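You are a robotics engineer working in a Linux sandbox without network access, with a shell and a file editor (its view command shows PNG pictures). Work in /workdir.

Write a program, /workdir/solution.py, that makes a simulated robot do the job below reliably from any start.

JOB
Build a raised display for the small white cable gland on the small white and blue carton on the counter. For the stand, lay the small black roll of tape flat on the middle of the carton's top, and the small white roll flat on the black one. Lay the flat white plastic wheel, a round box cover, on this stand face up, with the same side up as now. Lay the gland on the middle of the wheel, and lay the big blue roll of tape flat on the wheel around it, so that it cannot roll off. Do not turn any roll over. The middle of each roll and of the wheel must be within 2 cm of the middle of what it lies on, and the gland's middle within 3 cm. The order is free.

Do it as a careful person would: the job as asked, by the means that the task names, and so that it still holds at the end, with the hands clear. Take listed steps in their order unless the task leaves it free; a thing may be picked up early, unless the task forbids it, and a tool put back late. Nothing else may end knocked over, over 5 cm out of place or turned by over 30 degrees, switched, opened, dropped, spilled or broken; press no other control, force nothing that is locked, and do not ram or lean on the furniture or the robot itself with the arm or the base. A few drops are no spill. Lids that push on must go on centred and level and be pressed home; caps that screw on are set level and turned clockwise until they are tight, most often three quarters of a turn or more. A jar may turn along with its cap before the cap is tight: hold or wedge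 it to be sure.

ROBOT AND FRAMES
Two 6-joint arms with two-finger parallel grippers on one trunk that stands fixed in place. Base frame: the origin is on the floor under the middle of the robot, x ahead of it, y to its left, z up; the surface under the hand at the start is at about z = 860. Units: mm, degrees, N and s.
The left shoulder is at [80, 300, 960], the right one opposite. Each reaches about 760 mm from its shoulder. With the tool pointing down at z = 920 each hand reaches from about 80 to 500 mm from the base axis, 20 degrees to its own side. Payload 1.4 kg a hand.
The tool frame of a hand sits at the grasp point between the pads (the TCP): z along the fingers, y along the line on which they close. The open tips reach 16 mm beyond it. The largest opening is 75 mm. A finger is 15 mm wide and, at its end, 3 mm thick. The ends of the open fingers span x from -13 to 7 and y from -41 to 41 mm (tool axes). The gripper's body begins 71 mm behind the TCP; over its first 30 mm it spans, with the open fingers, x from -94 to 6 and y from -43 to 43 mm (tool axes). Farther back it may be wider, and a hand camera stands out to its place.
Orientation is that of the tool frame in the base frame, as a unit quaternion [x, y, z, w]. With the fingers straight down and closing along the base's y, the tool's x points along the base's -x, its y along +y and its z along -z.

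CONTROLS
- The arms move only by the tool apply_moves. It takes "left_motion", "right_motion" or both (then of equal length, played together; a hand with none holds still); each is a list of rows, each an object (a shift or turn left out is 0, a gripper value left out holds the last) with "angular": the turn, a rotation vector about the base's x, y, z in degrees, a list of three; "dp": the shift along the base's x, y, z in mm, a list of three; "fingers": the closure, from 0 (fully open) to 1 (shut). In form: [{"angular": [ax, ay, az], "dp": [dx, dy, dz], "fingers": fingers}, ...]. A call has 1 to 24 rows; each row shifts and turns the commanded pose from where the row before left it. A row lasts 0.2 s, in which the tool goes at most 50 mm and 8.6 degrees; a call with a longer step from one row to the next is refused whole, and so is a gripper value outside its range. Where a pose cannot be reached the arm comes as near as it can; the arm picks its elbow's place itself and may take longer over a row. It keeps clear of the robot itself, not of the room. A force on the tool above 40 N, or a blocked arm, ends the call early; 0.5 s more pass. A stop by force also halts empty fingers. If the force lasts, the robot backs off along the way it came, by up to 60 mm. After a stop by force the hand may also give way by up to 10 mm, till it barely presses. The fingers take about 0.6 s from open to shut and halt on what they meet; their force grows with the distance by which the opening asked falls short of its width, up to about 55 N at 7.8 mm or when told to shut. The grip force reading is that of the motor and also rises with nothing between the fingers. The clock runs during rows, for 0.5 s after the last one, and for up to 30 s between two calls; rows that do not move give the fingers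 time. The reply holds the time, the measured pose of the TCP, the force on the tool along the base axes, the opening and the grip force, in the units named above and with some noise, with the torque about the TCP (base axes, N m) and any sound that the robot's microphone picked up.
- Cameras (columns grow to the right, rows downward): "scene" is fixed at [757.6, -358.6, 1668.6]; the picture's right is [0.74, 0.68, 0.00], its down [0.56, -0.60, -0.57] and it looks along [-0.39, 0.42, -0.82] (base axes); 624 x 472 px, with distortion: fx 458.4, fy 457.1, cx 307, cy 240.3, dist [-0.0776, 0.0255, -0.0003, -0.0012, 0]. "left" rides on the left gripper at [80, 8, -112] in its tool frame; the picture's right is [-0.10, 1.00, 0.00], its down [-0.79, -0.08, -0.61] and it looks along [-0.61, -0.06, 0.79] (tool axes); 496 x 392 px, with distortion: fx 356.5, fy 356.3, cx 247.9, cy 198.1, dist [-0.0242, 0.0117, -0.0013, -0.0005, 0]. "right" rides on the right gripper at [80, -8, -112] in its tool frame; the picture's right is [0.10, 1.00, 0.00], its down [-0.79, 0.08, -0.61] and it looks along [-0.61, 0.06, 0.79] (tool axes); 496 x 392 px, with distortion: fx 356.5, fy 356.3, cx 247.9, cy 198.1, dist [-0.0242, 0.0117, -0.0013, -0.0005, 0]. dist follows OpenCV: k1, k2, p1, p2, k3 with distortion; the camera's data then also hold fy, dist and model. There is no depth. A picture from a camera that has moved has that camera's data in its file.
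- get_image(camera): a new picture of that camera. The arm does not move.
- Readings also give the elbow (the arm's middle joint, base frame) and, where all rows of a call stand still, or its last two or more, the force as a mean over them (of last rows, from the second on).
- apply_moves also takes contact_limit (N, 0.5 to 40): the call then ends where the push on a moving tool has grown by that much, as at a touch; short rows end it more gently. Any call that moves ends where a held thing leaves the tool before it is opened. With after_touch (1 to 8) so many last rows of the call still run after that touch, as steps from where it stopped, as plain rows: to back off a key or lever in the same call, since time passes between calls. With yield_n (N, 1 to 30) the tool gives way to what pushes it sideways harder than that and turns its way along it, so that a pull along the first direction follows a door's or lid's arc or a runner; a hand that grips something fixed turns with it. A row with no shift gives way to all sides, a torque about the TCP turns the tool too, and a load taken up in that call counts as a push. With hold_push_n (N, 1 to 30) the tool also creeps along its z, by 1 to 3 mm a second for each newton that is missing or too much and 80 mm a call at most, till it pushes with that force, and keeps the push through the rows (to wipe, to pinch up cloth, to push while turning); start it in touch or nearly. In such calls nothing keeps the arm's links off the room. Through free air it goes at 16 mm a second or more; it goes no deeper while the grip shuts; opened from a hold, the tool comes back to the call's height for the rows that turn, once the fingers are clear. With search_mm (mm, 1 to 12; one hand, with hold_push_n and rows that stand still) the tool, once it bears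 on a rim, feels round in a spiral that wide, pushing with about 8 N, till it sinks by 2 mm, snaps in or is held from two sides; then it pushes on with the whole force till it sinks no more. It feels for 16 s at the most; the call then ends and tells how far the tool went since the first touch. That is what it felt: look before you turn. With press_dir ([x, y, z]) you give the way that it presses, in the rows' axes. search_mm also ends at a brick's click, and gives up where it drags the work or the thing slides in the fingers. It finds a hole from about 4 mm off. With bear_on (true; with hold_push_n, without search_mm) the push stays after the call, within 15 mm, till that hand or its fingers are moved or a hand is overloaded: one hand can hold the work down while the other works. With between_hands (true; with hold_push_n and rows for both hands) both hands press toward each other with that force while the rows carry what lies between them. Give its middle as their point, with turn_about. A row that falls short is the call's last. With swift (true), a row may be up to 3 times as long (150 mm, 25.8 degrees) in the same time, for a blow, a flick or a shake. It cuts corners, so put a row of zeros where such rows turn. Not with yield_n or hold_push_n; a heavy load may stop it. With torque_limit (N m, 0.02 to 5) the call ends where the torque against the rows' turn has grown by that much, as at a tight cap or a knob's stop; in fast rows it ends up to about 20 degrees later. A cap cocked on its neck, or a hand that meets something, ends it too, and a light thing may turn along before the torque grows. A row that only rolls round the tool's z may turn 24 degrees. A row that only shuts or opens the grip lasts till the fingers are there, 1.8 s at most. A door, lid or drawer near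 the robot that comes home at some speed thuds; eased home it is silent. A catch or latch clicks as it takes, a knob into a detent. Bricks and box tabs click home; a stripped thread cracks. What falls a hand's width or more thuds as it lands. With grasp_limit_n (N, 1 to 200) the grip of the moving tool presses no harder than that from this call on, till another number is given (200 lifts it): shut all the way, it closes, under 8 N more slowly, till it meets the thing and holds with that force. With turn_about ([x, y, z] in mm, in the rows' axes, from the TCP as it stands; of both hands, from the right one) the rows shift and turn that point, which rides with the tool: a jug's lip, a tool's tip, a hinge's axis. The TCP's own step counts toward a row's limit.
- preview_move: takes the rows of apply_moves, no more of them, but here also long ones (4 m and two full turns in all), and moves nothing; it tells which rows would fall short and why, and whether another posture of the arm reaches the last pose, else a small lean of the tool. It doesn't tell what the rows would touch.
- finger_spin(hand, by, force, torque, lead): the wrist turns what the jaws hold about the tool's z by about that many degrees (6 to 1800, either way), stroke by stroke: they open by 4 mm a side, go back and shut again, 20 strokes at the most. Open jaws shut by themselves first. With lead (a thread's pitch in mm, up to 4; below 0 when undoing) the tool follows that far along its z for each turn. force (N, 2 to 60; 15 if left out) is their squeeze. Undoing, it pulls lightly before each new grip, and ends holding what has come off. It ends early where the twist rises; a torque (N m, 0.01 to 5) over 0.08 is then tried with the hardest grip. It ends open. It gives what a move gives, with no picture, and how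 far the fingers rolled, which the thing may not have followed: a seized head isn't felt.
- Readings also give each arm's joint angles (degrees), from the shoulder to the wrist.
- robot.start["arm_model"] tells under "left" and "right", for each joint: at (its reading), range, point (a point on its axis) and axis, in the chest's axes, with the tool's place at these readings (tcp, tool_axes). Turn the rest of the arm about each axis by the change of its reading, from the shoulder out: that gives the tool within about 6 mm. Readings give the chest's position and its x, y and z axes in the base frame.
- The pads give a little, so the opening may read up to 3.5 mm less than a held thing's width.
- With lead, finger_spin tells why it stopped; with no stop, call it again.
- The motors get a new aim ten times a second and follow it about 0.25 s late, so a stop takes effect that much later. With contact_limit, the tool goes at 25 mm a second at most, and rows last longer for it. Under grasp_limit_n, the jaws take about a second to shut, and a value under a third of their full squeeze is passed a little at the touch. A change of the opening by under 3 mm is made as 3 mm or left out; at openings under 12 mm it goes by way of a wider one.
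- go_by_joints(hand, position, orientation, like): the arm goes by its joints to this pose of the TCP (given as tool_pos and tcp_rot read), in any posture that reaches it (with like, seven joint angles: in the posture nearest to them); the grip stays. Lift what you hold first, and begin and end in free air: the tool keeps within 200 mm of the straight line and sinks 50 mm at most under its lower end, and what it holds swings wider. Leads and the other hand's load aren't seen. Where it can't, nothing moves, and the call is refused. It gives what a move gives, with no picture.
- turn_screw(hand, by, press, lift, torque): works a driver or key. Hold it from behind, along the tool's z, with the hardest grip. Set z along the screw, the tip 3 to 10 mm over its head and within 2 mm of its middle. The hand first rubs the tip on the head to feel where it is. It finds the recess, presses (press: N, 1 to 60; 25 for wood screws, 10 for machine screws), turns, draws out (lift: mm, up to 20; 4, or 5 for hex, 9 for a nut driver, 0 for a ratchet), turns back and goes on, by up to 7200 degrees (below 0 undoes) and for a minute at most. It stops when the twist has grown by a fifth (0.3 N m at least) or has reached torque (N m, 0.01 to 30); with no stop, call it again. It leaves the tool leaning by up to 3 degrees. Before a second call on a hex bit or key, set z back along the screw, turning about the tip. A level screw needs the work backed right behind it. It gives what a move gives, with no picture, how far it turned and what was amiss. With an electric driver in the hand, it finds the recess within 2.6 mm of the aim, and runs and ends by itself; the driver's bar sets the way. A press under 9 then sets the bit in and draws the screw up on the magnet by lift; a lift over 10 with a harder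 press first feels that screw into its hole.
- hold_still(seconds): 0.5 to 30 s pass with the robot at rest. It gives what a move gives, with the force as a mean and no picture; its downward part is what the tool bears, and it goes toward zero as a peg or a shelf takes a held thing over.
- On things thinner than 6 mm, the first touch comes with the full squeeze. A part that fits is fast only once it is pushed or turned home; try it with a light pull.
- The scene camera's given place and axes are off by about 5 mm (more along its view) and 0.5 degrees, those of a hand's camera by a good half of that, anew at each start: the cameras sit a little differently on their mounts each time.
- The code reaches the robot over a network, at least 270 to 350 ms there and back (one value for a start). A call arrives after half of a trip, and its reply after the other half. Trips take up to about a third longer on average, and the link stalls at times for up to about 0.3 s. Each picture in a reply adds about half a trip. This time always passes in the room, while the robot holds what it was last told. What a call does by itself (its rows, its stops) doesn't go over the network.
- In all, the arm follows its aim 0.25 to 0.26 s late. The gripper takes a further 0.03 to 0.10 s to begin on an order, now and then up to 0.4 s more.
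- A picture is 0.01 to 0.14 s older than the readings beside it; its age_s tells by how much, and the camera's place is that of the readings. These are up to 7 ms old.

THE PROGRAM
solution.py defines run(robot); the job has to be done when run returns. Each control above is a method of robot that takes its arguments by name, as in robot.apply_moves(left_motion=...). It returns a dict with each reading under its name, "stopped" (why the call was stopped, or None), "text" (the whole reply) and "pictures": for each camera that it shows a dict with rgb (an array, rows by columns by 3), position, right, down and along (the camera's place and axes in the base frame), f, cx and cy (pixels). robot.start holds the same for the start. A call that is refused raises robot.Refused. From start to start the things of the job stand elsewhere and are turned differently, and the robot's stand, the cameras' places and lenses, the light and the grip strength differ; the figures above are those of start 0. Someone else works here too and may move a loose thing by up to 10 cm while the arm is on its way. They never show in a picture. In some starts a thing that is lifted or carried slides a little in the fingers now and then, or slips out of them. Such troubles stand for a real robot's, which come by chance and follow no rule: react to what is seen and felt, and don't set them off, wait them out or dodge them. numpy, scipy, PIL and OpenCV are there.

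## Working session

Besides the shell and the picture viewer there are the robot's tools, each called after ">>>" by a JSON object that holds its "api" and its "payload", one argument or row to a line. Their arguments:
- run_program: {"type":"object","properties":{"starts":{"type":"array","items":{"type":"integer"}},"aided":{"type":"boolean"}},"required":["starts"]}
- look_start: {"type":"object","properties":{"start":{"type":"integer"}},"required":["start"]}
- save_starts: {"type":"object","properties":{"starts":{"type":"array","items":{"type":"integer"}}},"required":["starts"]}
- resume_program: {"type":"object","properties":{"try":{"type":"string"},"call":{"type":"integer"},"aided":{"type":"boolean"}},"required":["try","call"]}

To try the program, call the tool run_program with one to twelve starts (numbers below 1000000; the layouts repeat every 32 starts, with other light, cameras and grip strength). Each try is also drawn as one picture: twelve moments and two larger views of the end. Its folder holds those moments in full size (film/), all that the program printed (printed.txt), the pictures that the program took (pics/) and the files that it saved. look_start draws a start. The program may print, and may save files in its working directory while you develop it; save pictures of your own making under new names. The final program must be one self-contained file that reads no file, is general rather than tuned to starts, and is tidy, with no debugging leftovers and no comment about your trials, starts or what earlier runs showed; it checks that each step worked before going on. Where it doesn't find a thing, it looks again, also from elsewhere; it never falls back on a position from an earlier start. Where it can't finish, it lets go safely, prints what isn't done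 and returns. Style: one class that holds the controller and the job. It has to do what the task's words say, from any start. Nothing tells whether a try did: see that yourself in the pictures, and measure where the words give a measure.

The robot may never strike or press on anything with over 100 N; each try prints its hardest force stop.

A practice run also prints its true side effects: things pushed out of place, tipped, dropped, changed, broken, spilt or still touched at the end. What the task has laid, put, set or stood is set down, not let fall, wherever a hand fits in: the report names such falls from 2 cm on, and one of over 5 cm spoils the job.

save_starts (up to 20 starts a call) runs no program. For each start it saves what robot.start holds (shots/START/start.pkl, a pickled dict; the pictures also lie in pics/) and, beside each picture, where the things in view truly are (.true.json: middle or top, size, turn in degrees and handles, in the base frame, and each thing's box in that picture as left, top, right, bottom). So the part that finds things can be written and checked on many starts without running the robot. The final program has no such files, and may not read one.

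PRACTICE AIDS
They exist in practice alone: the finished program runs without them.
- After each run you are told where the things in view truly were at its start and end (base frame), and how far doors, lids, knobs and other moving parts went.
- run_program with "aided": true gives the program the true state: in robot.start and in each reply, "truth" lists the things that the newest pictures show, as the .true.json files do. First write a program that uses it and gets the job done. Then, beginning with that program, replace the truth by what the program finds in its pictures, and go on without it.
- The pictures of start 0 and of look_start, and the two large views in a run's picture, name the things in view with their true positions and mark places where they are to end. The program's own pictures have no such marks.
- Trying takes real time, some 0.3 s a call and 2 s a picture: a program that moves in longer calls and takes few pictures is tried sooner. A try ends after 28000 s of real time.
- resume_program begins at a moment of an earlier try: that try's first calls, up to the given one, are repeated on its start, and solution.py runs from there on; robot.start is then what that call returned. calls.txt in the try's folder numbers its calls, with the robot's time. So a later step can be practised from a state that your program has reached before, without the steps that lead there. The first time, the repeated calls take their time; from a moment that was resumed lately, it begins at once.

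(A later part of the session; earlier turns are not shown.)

View /workdir/viz/m0.png

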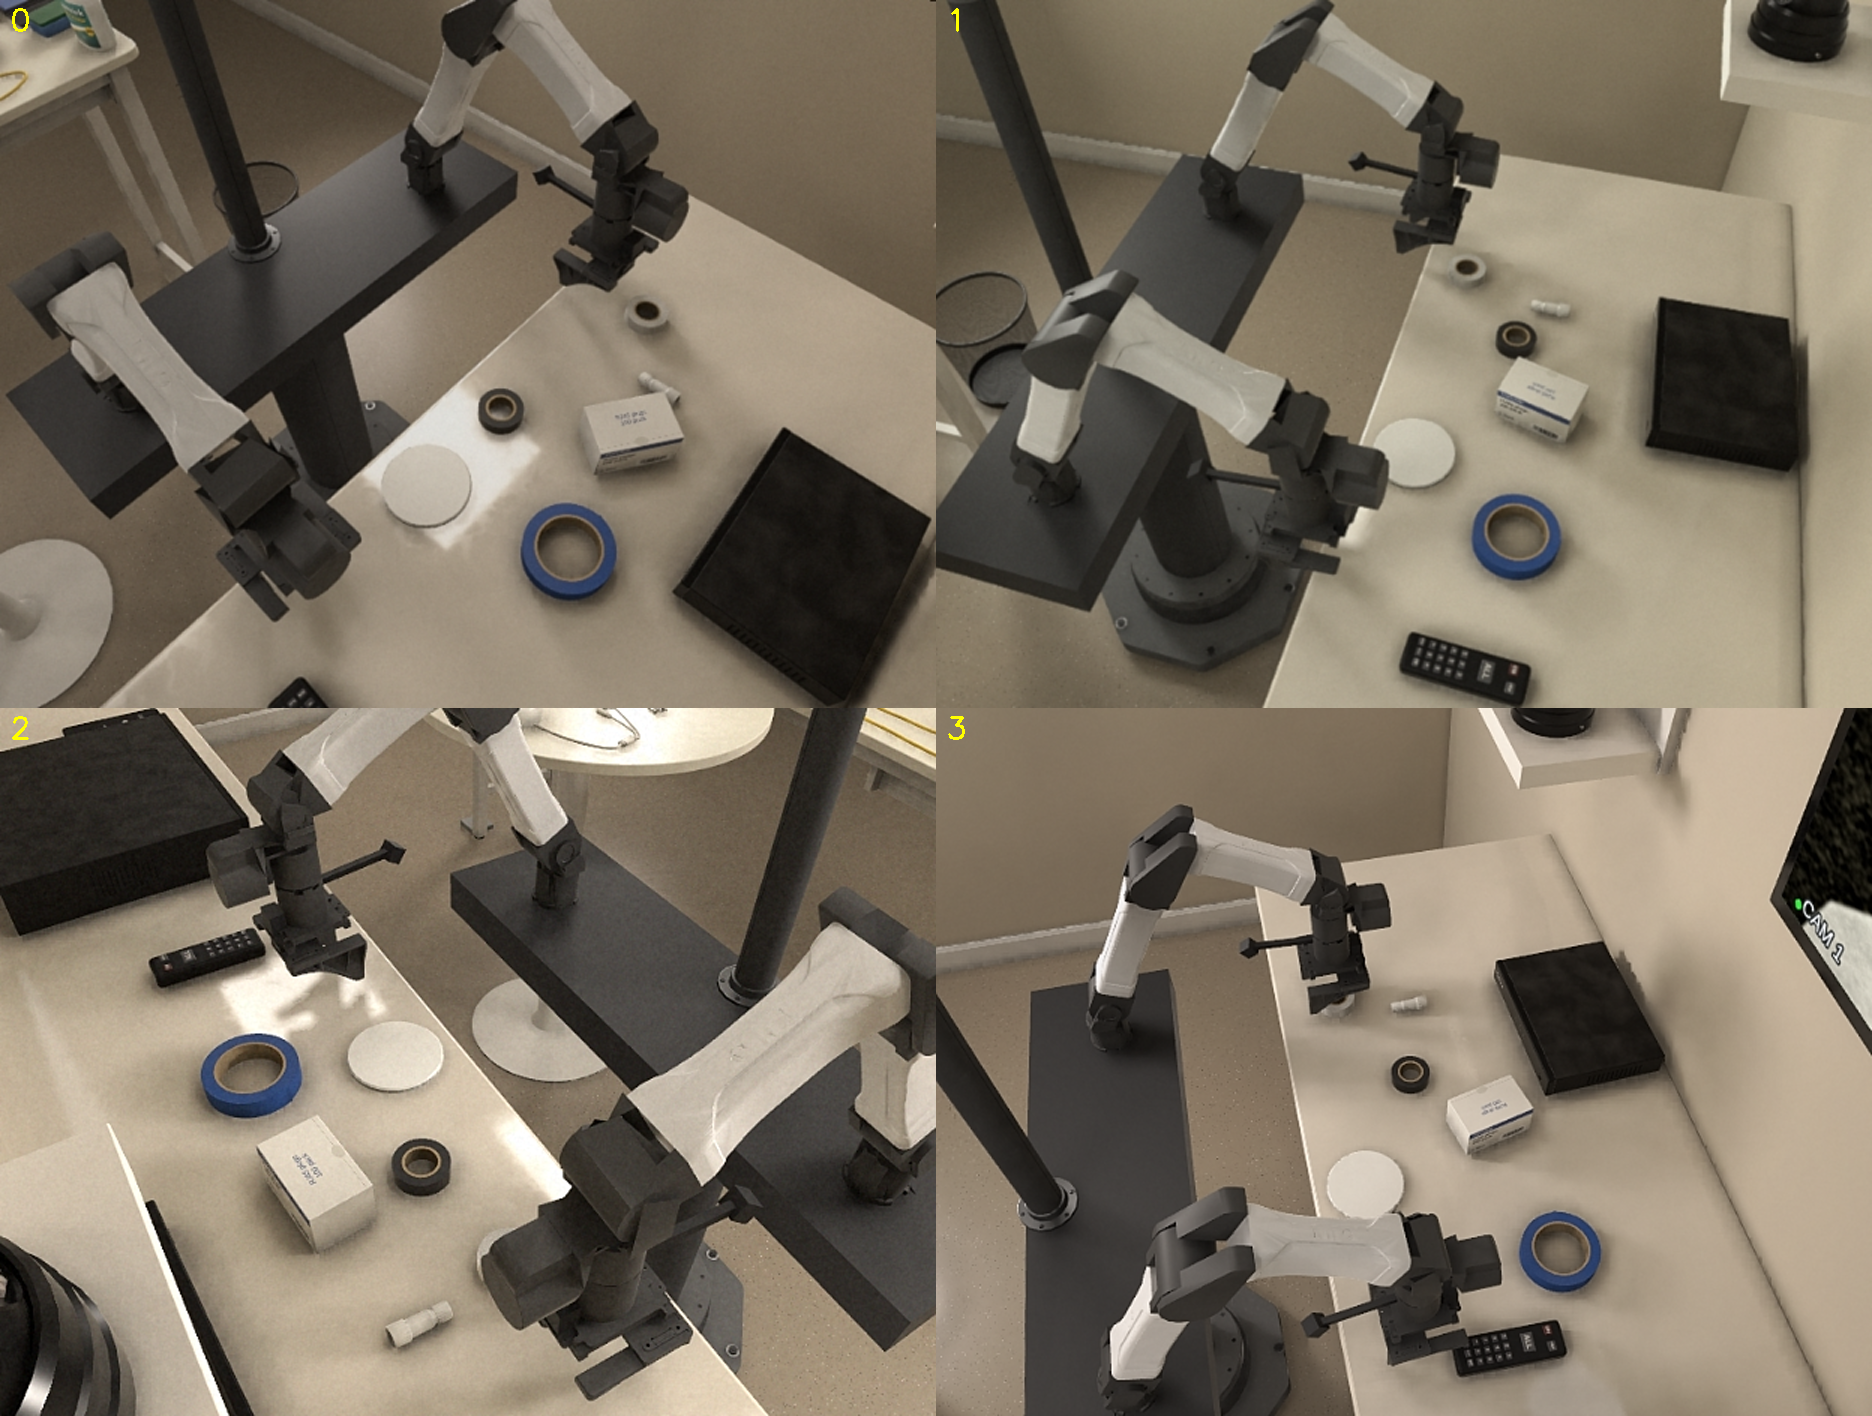

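View /workdir/viz/m2.png

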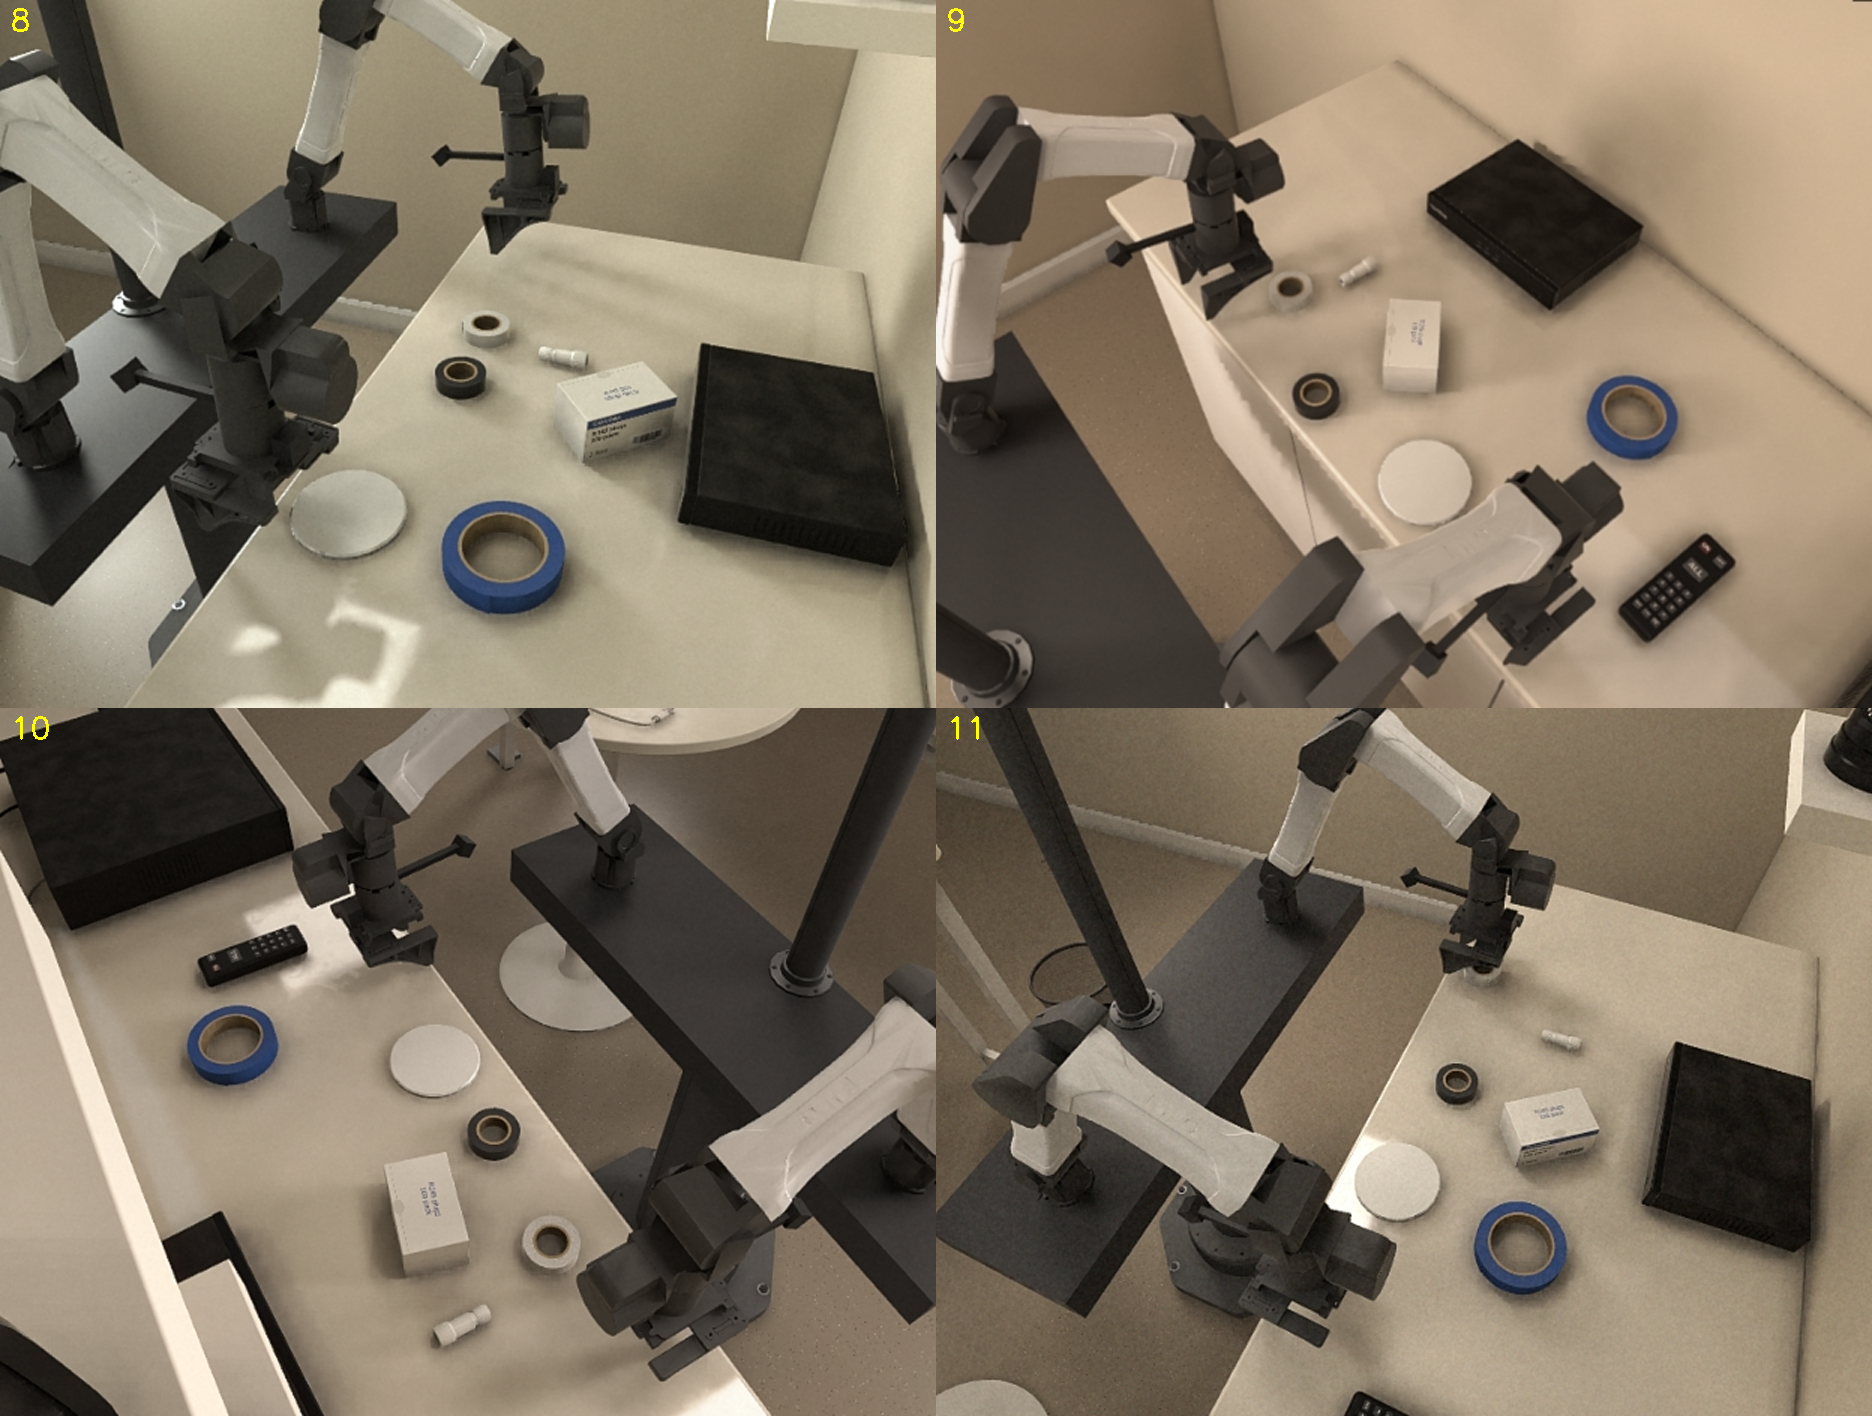

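View /workdir/viz/m1.png

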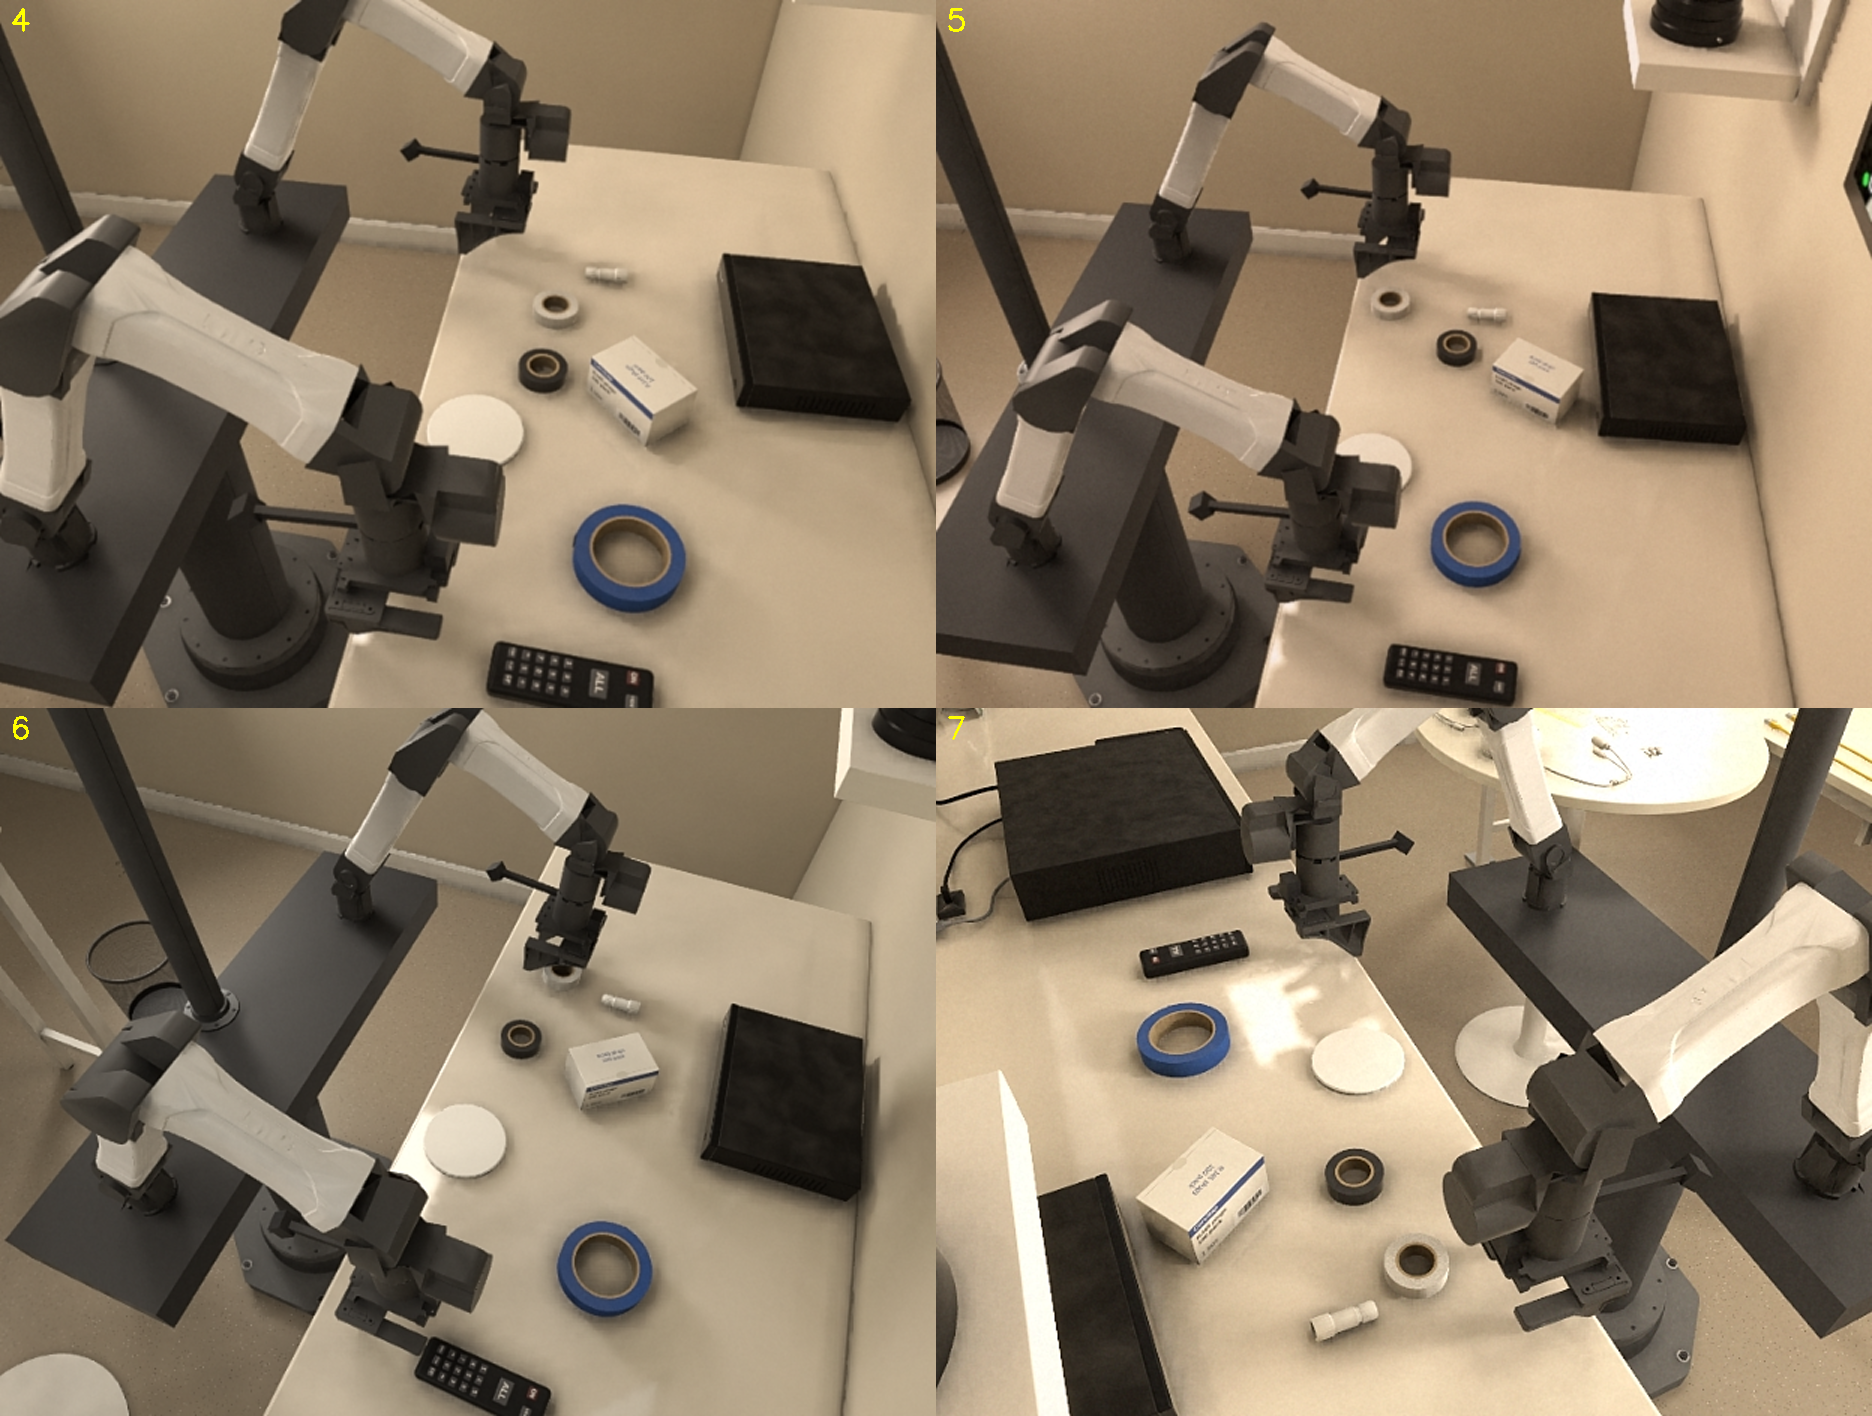

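View /workdir/viz/m6.png

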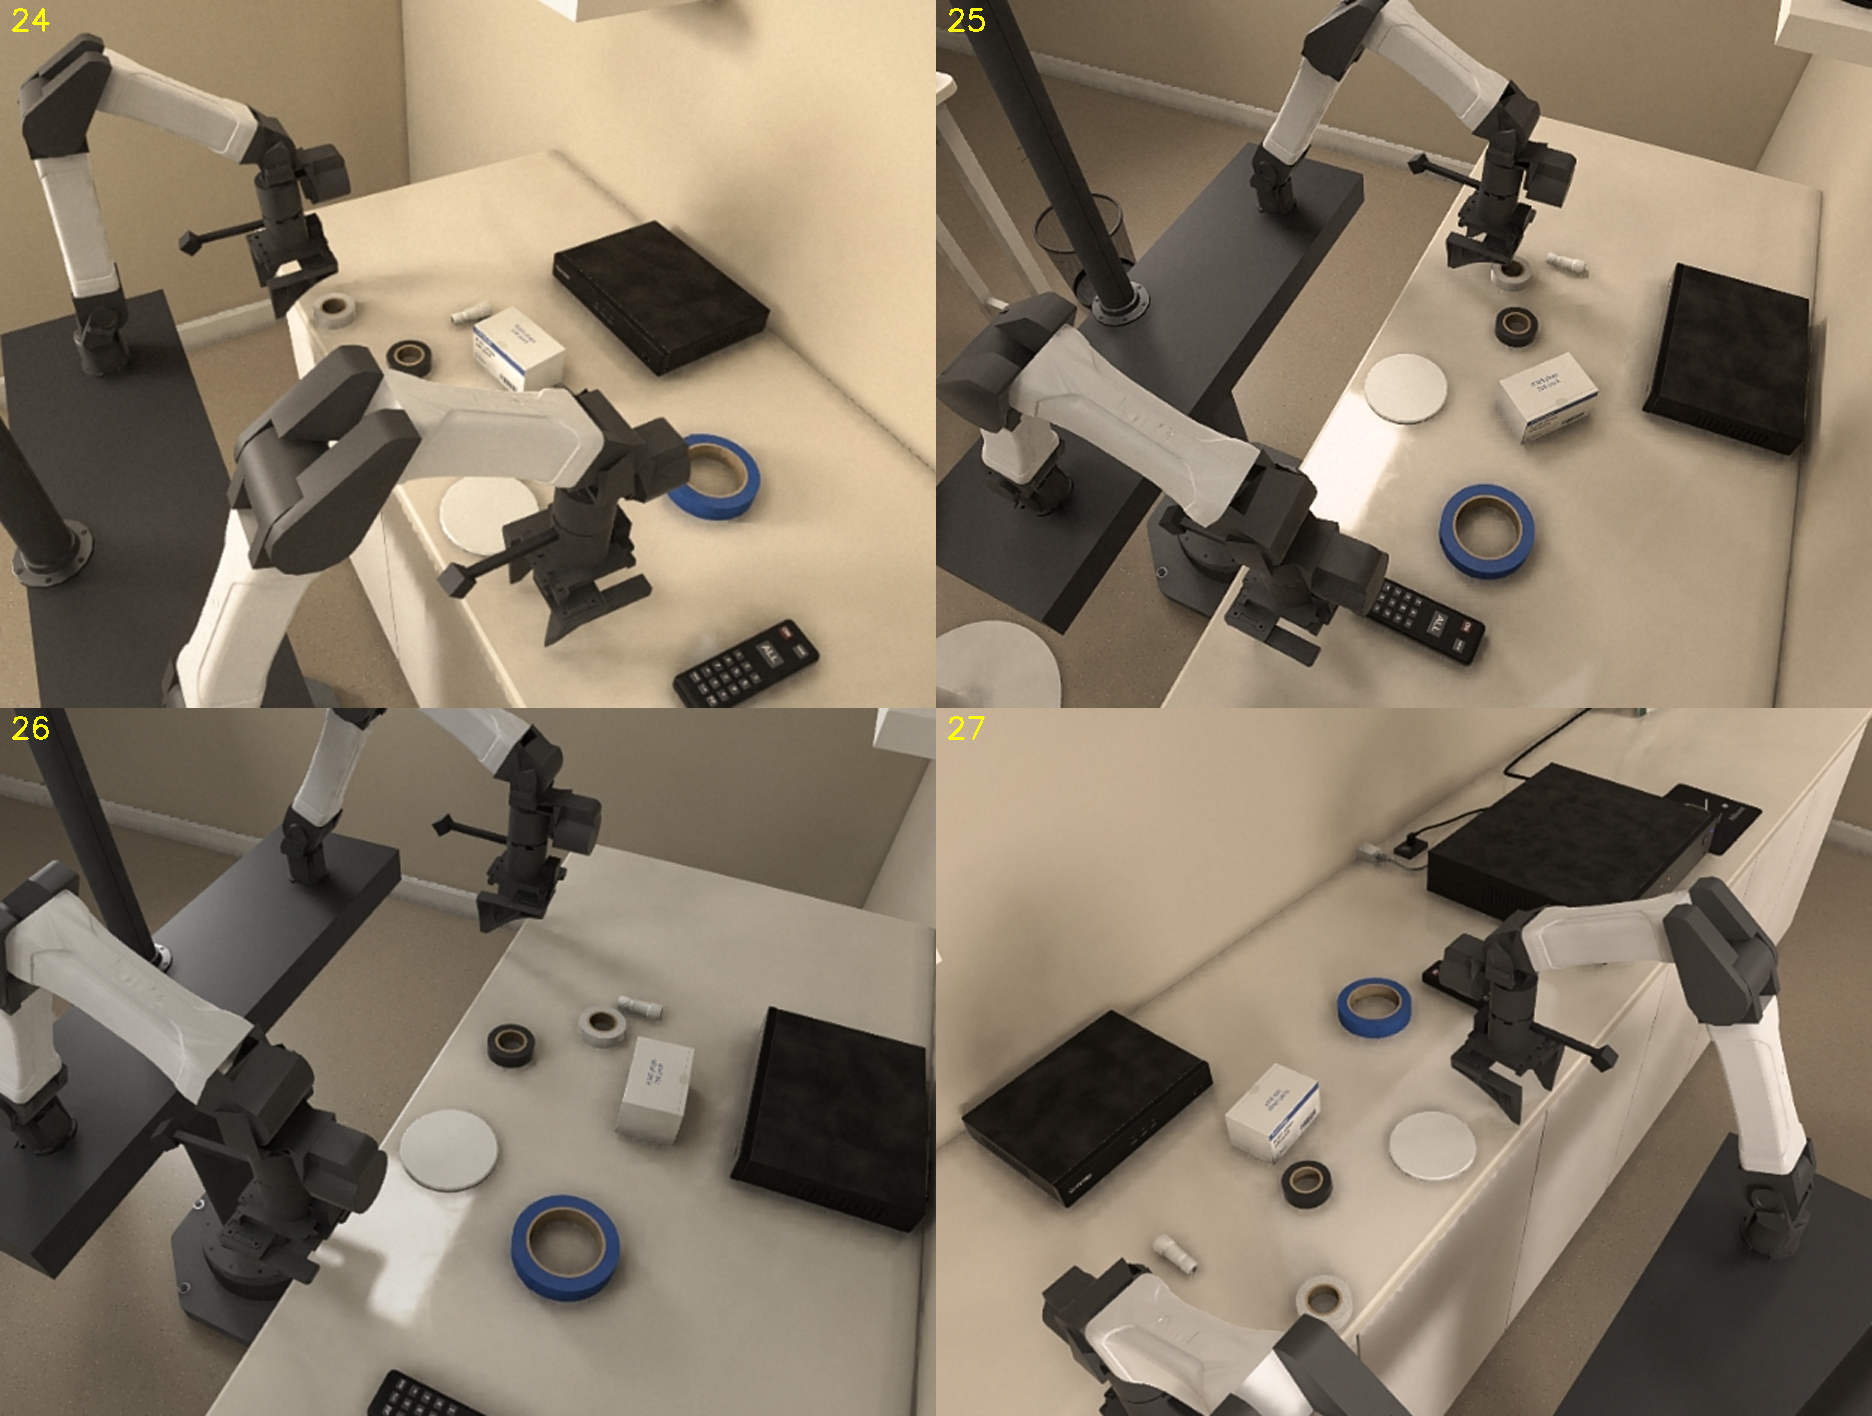

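```bash
cd /workdir; ls; ls dev viz; which gcc g++ cc; python3 --version; python3 -c "import matplotlib" ; python3 -c "import torch"; python3 -c "import sklearn"; python3 -c "import numba"
```

```text
dev
pics
shots
start0
viz
dev:
mont.py
summ.py

viz:
m0.png
m1.png
m2.png
m3.png
m4.png
m5.png
m6.png
m7.png
Python 3.13.15which: no gcc in (/usr/local/sbin:/usr/local/bin:/usr/sbin:/usr/bin:/sbin:/bin)
which: no g++ in (/usr/local/sbin:/usr/local/bin:/usr/sbin:/usr/bin:/sbin:/bin)
which: no cc in (/usr/local/sbin:/usr/local/bin:/usr/sbin:/usr/bin:/sbin:/bin)
Traceback (most recent call last):
  File "<string>", line 1, in <module>
    import matplotlib
ModuleNotFoundError: No module named 'matplotlib'
Traceback (most recent call last):
  File "<string>", line 1, in <module>
    import torch
ModuleNotFoundError: No module named 'torch'
Traceback (most recent call last):
  File "<string>", line 1, in <module>
    import sklearn
ModuleNotFoundError: No module named 'sklearn'
Traceback (most recent call last):
  File "<string>", line 1, in <module>
    import numba
ModuleNotFoundError: No module named 'numba'
```

```bash
cd /workdir; cat > dev/kin0.py <<'E'
import pickle,numpy as np
from scipy.spatial.transform import Rotation as Ro
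np.set_printoptions(precision=2,suppress=True,linewidth=150)
out=[]
for s in range(32):
    d=pickle.load(open(f'shots/{s}/start.pkl','rb'))
    for side in('left','right'):
        m=d['arm_model'][side]
        P=np.array(m['point']);A=np.array(m['axis']);T=np.array(m['tcp']);X=np.array(m['tool_axes'])
        R=Ro.from_quat(d[side+'_tcp_rot']).as_matrix()
        x,y,z=X
        l1=np.linalg.norm(P[3]-P[1]);l2=np.linalg.norm(P[4]-P[3])
        u=np.cross(A[4],A[5]);u*=np.sign(u@z)
        out.append([l1,l2,(P[5]-P[4])@u,(T-P[5])@z,(T-P[6])@x,(T-P[6])@y,(P[6]-P[4])@A[5],(P[6]-P[4])@A[4],abs(R.T-X).max()*100,*(np.array(d[side+'_tool_pos'])-T-[0,0,960]),np.degrees(np.arccos(abs(A[6]@z)/np.linalg.norm(A[6])/np.linalg.norm(z)))])
out=np.array(out);print(out[::2].mean(0));print(out[1::2].mean(0));print(out.std(0))
for s in range(0,32,4):
    d=pickle.load(open(f'shots/{s}/start.pkl','rb'))
    for side in('left','right'):
        c=d['pictures'][side];R=Ro.from_quat(d[side+'_tcp_rot']).as_matrix()
        print(s,side,R.T@(c['position']-d[side+'_tool_pos']),R.T@c['along'],R.T@c['right'],c['f'],c['cx'],c['cy'],c['rgb'].shape,c['dist'])
E
python3 dev/kin0.py
cat > dev/proj0.py <<'E'
import pickle,numpy as np,cv2
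from scipy.spatial.transform import Rotation as Ro
def proj(c,P):
    P=np.atleast_2d(P)-c['position'];R=np.array([c['right'],c['down'],c['along']])
    K=np.array([[c['f'],0,c['cx']],[0,c['fy'],c['cy']],[0,0,1]])
    return cv2.projectPoints((P@R.T).astype(float),np.zeros(3),np.zeros(3),K,np.array(c['dist']))[0][:,0]
ims=[]
for s,side in((8,'right'),(2,'right'),(24,'right'),(27,'right')):
    d=pickle.load(open(f'shots/{s}/start.pkl','rb'));c=d['pictures']['scene']
    R=Ro.from_quat(d[side+'_tcp_rot']).as_matrix();T=np.array(d[side+'_tool_pos'])
    k=4;im=cv2.resize(c['rgb'][:,:,::-1],None,fx=k,fy=k,interpolation=cv2.INTER_CUBIC)
    im=(255*(im/255.)**0.55).astype(np.uint8)
    for p,col in(([0,0,0],(0,0,255)),([80,-8,-112],(0,255,0)),([-44,0,-166],(255,0,0)),([-44,0,-240],(255,0,0)),([-94,43,-71],(0,255,255)),([-94,-43,-71],(0,255,255)),([6,43,-71],(0,255,255)),([6,-43,-71],(0,255,255))):
        u=(proj(c,T+R@p)[0]+.5)*k;cv2.circle(im,tuple(u.astype(int)),4,col,-1)
    u=((proj(c,T+R@[0,0,-110])[0])*k).astype(int)
    im=cv2.copyMakeBorder(im,400,400,400,400,0);ims.append(im[u[1]:u[1]+750,u[0]+25:u[0]+775])
cv2.imwrite('viz/a.png',np.vstack([np.hstack(ims[:2]),np.hstack(ims[2:])]))
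E
python3 dev/proj0.py
```

```text
[264.   252.25  73.99 166.31  43.99  -0.01  -0.     0.2    0.12   0.02   0.01   0.01    nan]
[264.   252.24  74.   166.31  44.     0.01  -0.01  -0.2    0.11  -0.01   0.02   0.      nan]
[0.03 0.03 0.05 0.05 0.04 0.04 0.04 0.25 0.04 0.11 0.09 0.09  nan]
0 left [  80.63    8.07 -111.93] [-0.61 -0.06  0.79] [-0.1  1.  -0. ] 356.5 247.9 198.1 (392, 496, 3) [-0.02  0.01 -0.   -0.    0.  ]
0 right [  80.89   -7.24 -111.23] [-0.61  0.06  0.79] [ 0.1  1.  -0. ] 356.5 247.9 198.1 (392, 496, 3) [-0.02  0.01 -0.   -0.    0.  ]
4 left [  80.55    6.99 -111.71] [-0.61 -0.06  0.79] [-0.1   0.99 -0.  ] 356.5 247.9 198.1 (392, 496, 3) [-0.02  0.01 -0.   -0.    0.  ]
4 right [  81.06   -8.53 -111.41] [-0.61  0.06  0.79] [ 0.1  1.  -0. ] 356.5 247.9 198.1 (392, 496, 3) [-0.02  0.01 -0.   -0.    0.  ]
8 left [  81.09    8.39 -111.85] [-0.61 -0.06  0.79] [-0.1  1.   0. ] 356.5 247.9 198.1 (392, 496, 3) [-0.02  0.01 -0.   -0.    0.  ]
8 right [  80.54   -6.79 -111.03] [-0.61  0.06  0.79] [ 0.1  1.  -0. ] 356.5 247.9 198.1 (392, 496, 3) [-0.02  0.01 -0.   -0.    0.  ]
12 left [  79.7     6.66 -112.03] [-0.61 -0.06  0.79] [-0.1  1.  -0. ] 356.5 247.9 198.1 (392, 496, 3) [-0.02  0.01 -0.   -0.    0.  ]
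12 right [  80.43   -9.26 -111.03] [-0.61  0.06  0.79] [0.1 1.  0. ] 356.5 247.9 198.1 (392, 496, 3) [-0.02  0.01 -0.   -0.    0.  ]
16 left [  80.27    7.52 -111.6 ] [-0.61 -0.06  0.79] [-0.1  1.   0. ] 356.5 247.9 198.1 (392, 496, 3) [-0.02  0.01 -0.   -0.    0.  ]
16 right [  81.28   -7.97 -110.92] [-0.61  0.06  0.79] [ 0.1  1.  -0. ] 356.5 247.9 198.1 (392, 496, 3) [-0.02  0.01 -0.   -0.    0.  ]
20 left [  79.24    7.6  -111.76] [-0.61 -0.06  0.79] [-0.1   0.99  0.  ] 356.5 247.9 198.1 (392, 496, 3) [-0.02  0.01 -0.   -0.    0.  ]
20 right [  80.16   -9.27 -111.07] [-0.61  0.06  0.79] [ 0.1  1.  -0. ] 356.5 247.9 198.1 (392, 496, 3) [-0.02  0.01 -0.   -0.    0.  ]
24 left [  81.01    7.74 -112.05] [-0.61 -0.06  0.79] [-0.1  1.  -0. ] 356.5 247.9 198.1 (392, 496, 3) [-0.02  0.01 -0.   -0.    0.  ]
24 right [  80.64   -6.93 -111.28] [-0.61  0.06  0.79] [0.1 1.  0. ] 356.5 247.9 198.1 (392, 496, 3) [-0.02  0.01 -0.   -0.    0.  ]
28 left [  81.06    8.38 -111.5 ] [-0.61 -0.06  0.79] [-0.1  1.   0. ] 356.5 247.9 198.1 (392, 496, 3) [-0.02  0.01 -0.   -0.    0.  ]
28 right [  80.31   -7.26 -111.04] [-0.61  0.06  0.79] [ 0.1  1.  -0. ] 356.5 247.9 198.1 (392, 496, 3) [-0.02  0.01 -0.   -0.    0.  ]/workdir/dev/kin0.py:14: RuntimeWarning: invalid value encountered in arccos
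  out.append([l1,l2,(P[5]-P[4])@u,(T-P[5])@z,(T-P[6])@x,(T-P[6])@y,(P[6]-P[4])@A[5],(P[6]-P[4])@A[4],abs(R.T-X).max()*100,*(np.array(d[side+'_tool_pos'])-T-[0,0,960]),np.degrees(np.arccos(abs(A[6]@z)/np.linalg.norm(A[6])/np.linalg.norm(z)))])
```

View /workdir/viz/a.png

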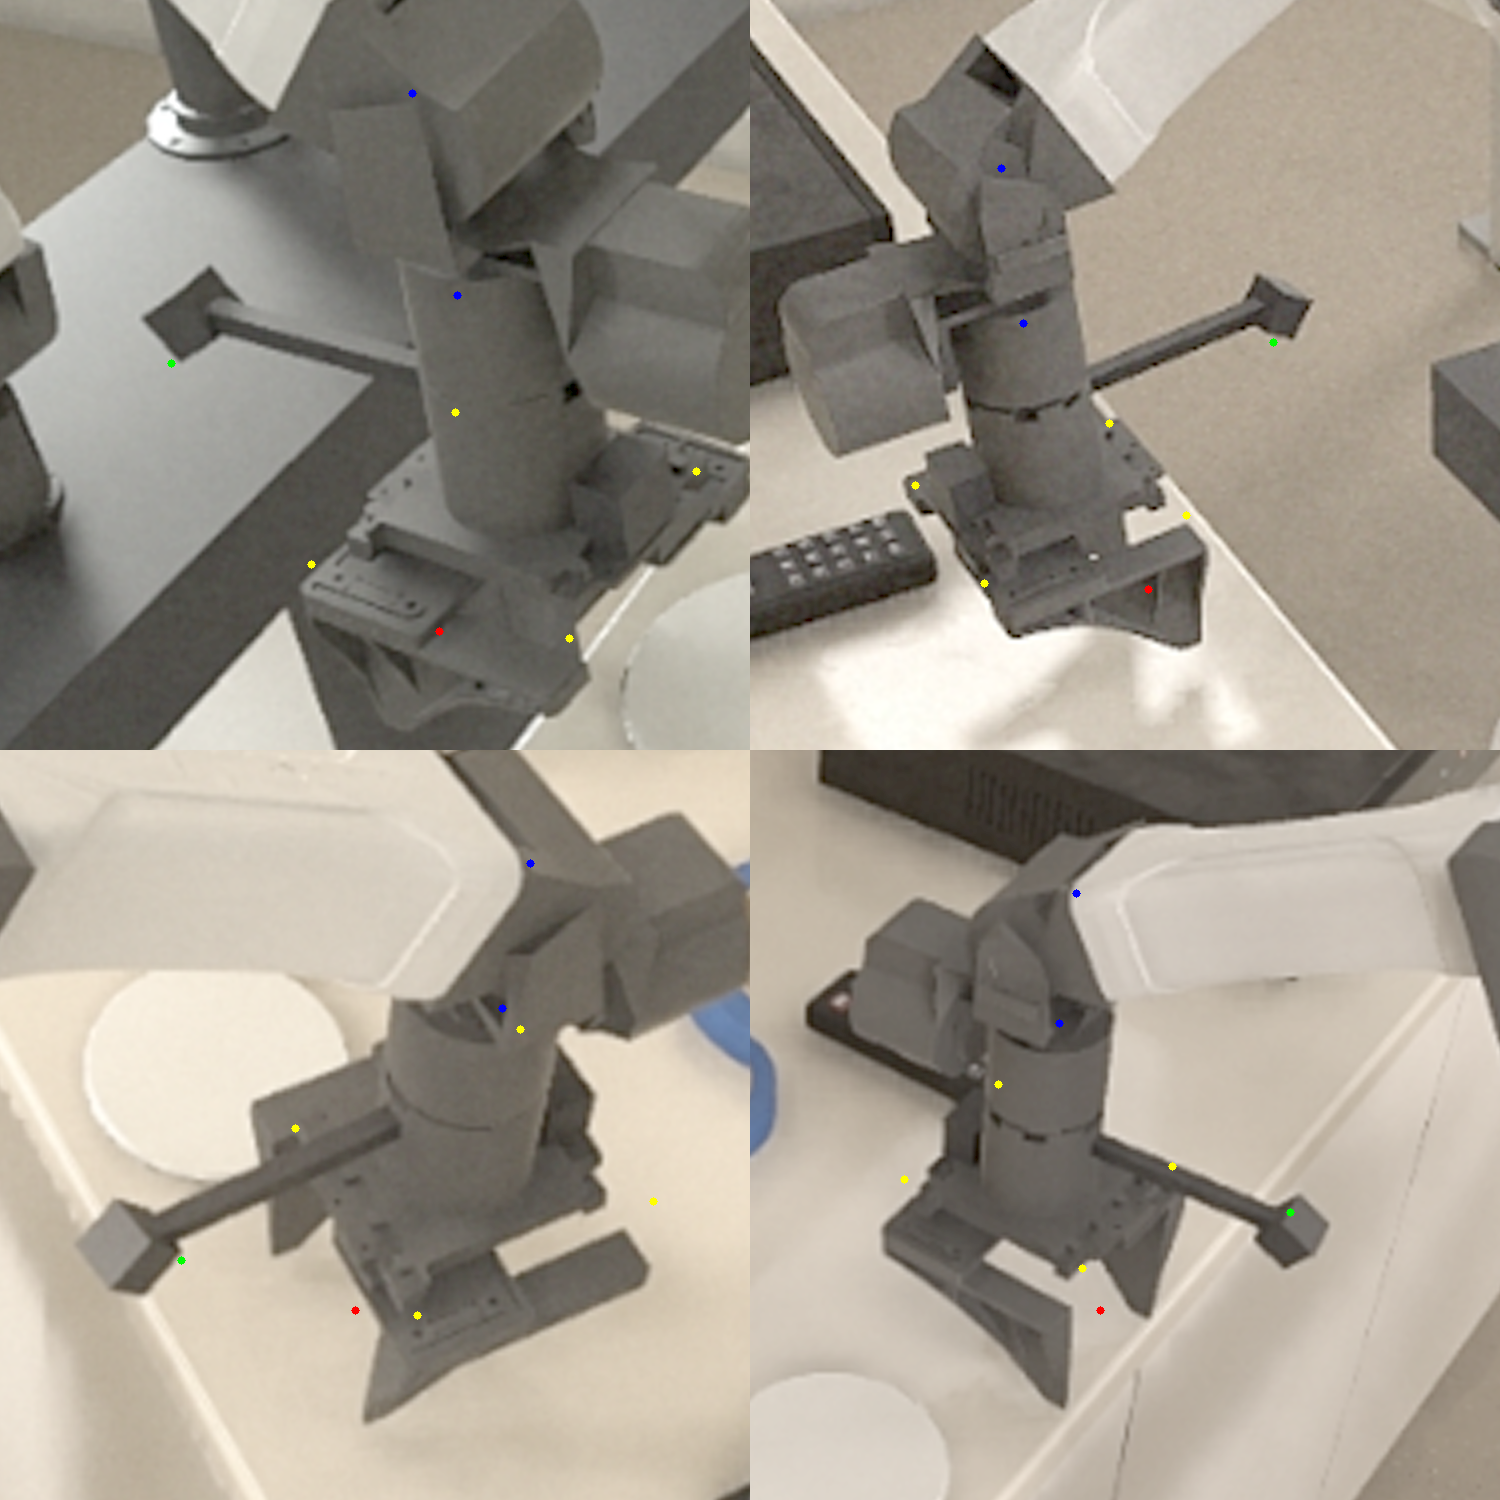

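```bash
cd /workdir; cat > dev/lib0.py <<'E'
import numpy as np, cv2, pickle, time
from scipy.spatial.transform import Rotation as Ro
np.set_printoptions(precision=1,suppress=True,linewidth=170)
SG={'left':1,'right':-1}
def rot(ax,deg): return Ro.from_euler(ax,deg,degrees=True).as_matrix()
def att(head,pitch,roll=0): return rot('ZYZ',[head,90+pitch,roll])
def fk(side,q):
    s=SG[side];q=np.radians(q);th=-s*q[0];a=q[1]+q[3]-np.radians(13.76)
    Z=rot('z',np.degrees(th));U=Z@rot('y',np.degrees(q[1]+q[3]+q[4]))
    R=U@rot('x',-s*(np.degrees(q[5])-90))@rot('z',-s*np.degrees(q[6]))
    p=np.array([60,300*s,960.])+Z@[20+264*np.sin(q[1])+252.25*np.sin(a),0,264*np.cos(q[1])+252.25*np.cos(a)]+74*U[:,2]+R@[44,0,166.3]
    return p,R
def ik(side,p,R):
    s=SG[side];w=p-R@[44,0,166.3]-[60,300*s,960.];th=np.degrees(np.arctan2(w[1],w[0]))
    psi,al,ro=Ro.from_matrix(rot('z',-th)@R).as_euler('YXZ',degrees=True);psi=(psi+45)%360-45
    r=np.hypot(w[0],w[1])-20-74*np.sin(np.radians(psi));h=w[2]-74*np.cos(np.radians(psi));d=np.hypot(r,h)
    c=(d*d-264**2-252.25**2)/(2*264*252.25)
    if abs(c)>1: return None
    b=np.arccos(c);q2=np.degrees(np.arctan2(r,h)-np.arctan2(252.25*np.sin(b),264+252.25*np.cos(b)));q3=np.degrees(b)+13.76
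    return np.array([-s*th,q2,0,q3,psi-q2-q3,90-s*al,-s*ro])
class Bot:
    def __init__(s,robot):
        s.r=robot;s.last=robot.start;s.log=[('start',robot.start)]
        s.cmd={h:s.pose(h) for h in SG}
    def pose(s,h): return np.array(s.last[h+'_tool_pos']),Ro.from_quat(s.last[h+'_tcp_rot']).as_matrix()
    def rec(s,tag,r):
        s.last={**s.last,**r};s.log.append((tag,dict(r),{h:(s.cmd[h][0].copy(),s.cmd[h][1].copy()) for h in SG}))
    def go(s,h,p=None,R=None,v=30,w=6,f=None,still=1,tag='go',**kw):
        p0,R0=s.cmd[h];p=p0 if p is None else np.array(p,float);R=R0 if R is None else R
        rv=Ro.from_matrix(R@R0.T).as_rotvec(degrees=True)
        n=max(1,int(np.ceil(max(np.linalg.norm(p-p0)/v,np.linalg.norm(rv)/w))))
        rows=[{'dp':((p-p0)/n).tolist(),'angular':(rv/n).tolist()} for i in range(n)]+[{'dp':[0,0,0]} for i in range(still)]
        if f is not None: rows[0]['fingers']=f
        s.cmd[h]=(p,R)
        for i in range(0,len(rows),24):
            r=s.r.apply_moves(**{h+'_motion':rows[i:i+24]},**kw);s.rec(tag,r)
            if r['stopped']: print('STOP',r['stopped']);break
        s.show(h,tag);return r
    def show(s,h,tag=''):
        m,M=s.pose(h);p,R=s.cmd[h]
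        print(f"{s.last['time_s']:.1f}",h[0],tag,m,'e',m-p,Ro.from_matrix(M@R.T).as_rotvec(degrees=True),'F',s.last[h+'_ft_force'],'g',s.last[h+'_finger_gap'],s.last[h+'_finger_force'],'q',np.delete(s.last[h+'_joint angles'],2))
    def pic(s,c,tag='pic'):
        r=s.r.get_image(camera=c);s.rec(tag,r);return r
    def save(s): pickle.dump(s.log,open('log.pkl','wb'))
    def truth(s,name,k=0): return [t for t in s.r.start['truth'] if t['name']==name][k]
E
cat > dev/e1.py <<'E'
def run(robot):
    b=Bot(robot)
    print(robot.start.keys(),[m for m in dir(robot) if not m.startswith('_')])
    for h in SG: 
        p,R=fk(h,robot.start[h+'_joint angles']);print(p-b.pose(h)[0],ik(h,*b.pose(h)))
    r=b.go('left',b.cmd['left'][0]+[0,0,120]);print(r['text'],r.keys(),r['pictures'].keys())
    b.go('right',b.cmd['right'][0]+[0,0,120])
    r=b.pic('scene');print(r['text'],r.keys())
    for h,s in SG.items():
        for p,hd,pi in (([330,220,1050],-25,90),([380,150,1030],-25,75),([330,60,1020],-20,85),([450,100,1060],-20,60),([500,100,1000],-25,45),([330,100,1000],-50,80),([400,250,1000],-50,80),([350,300,1050],0,90)):
            b.go(h,np.array(p)*[1,s,1],att(hd*s,pi));b.pic(h)
    h='left'
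    for d in ([0,0,3],[0,0,3],[0,0,3],[0,0,-3],[0,0,-3],[0,0,-3],[0,3,0],[0,3,0],[0,3,0],[0,-3,0],[0,-3,0],[0,-3,0],[3,0,0],[3,0,0],[-3,0,0],[-3,0,0]):
        b.go(h,b.cmd[h][0]+d,tag=str(d))
    b.save()
E
cat dev/lib0.py dev/e1.py > solution.py
```

```text
(no output)
```

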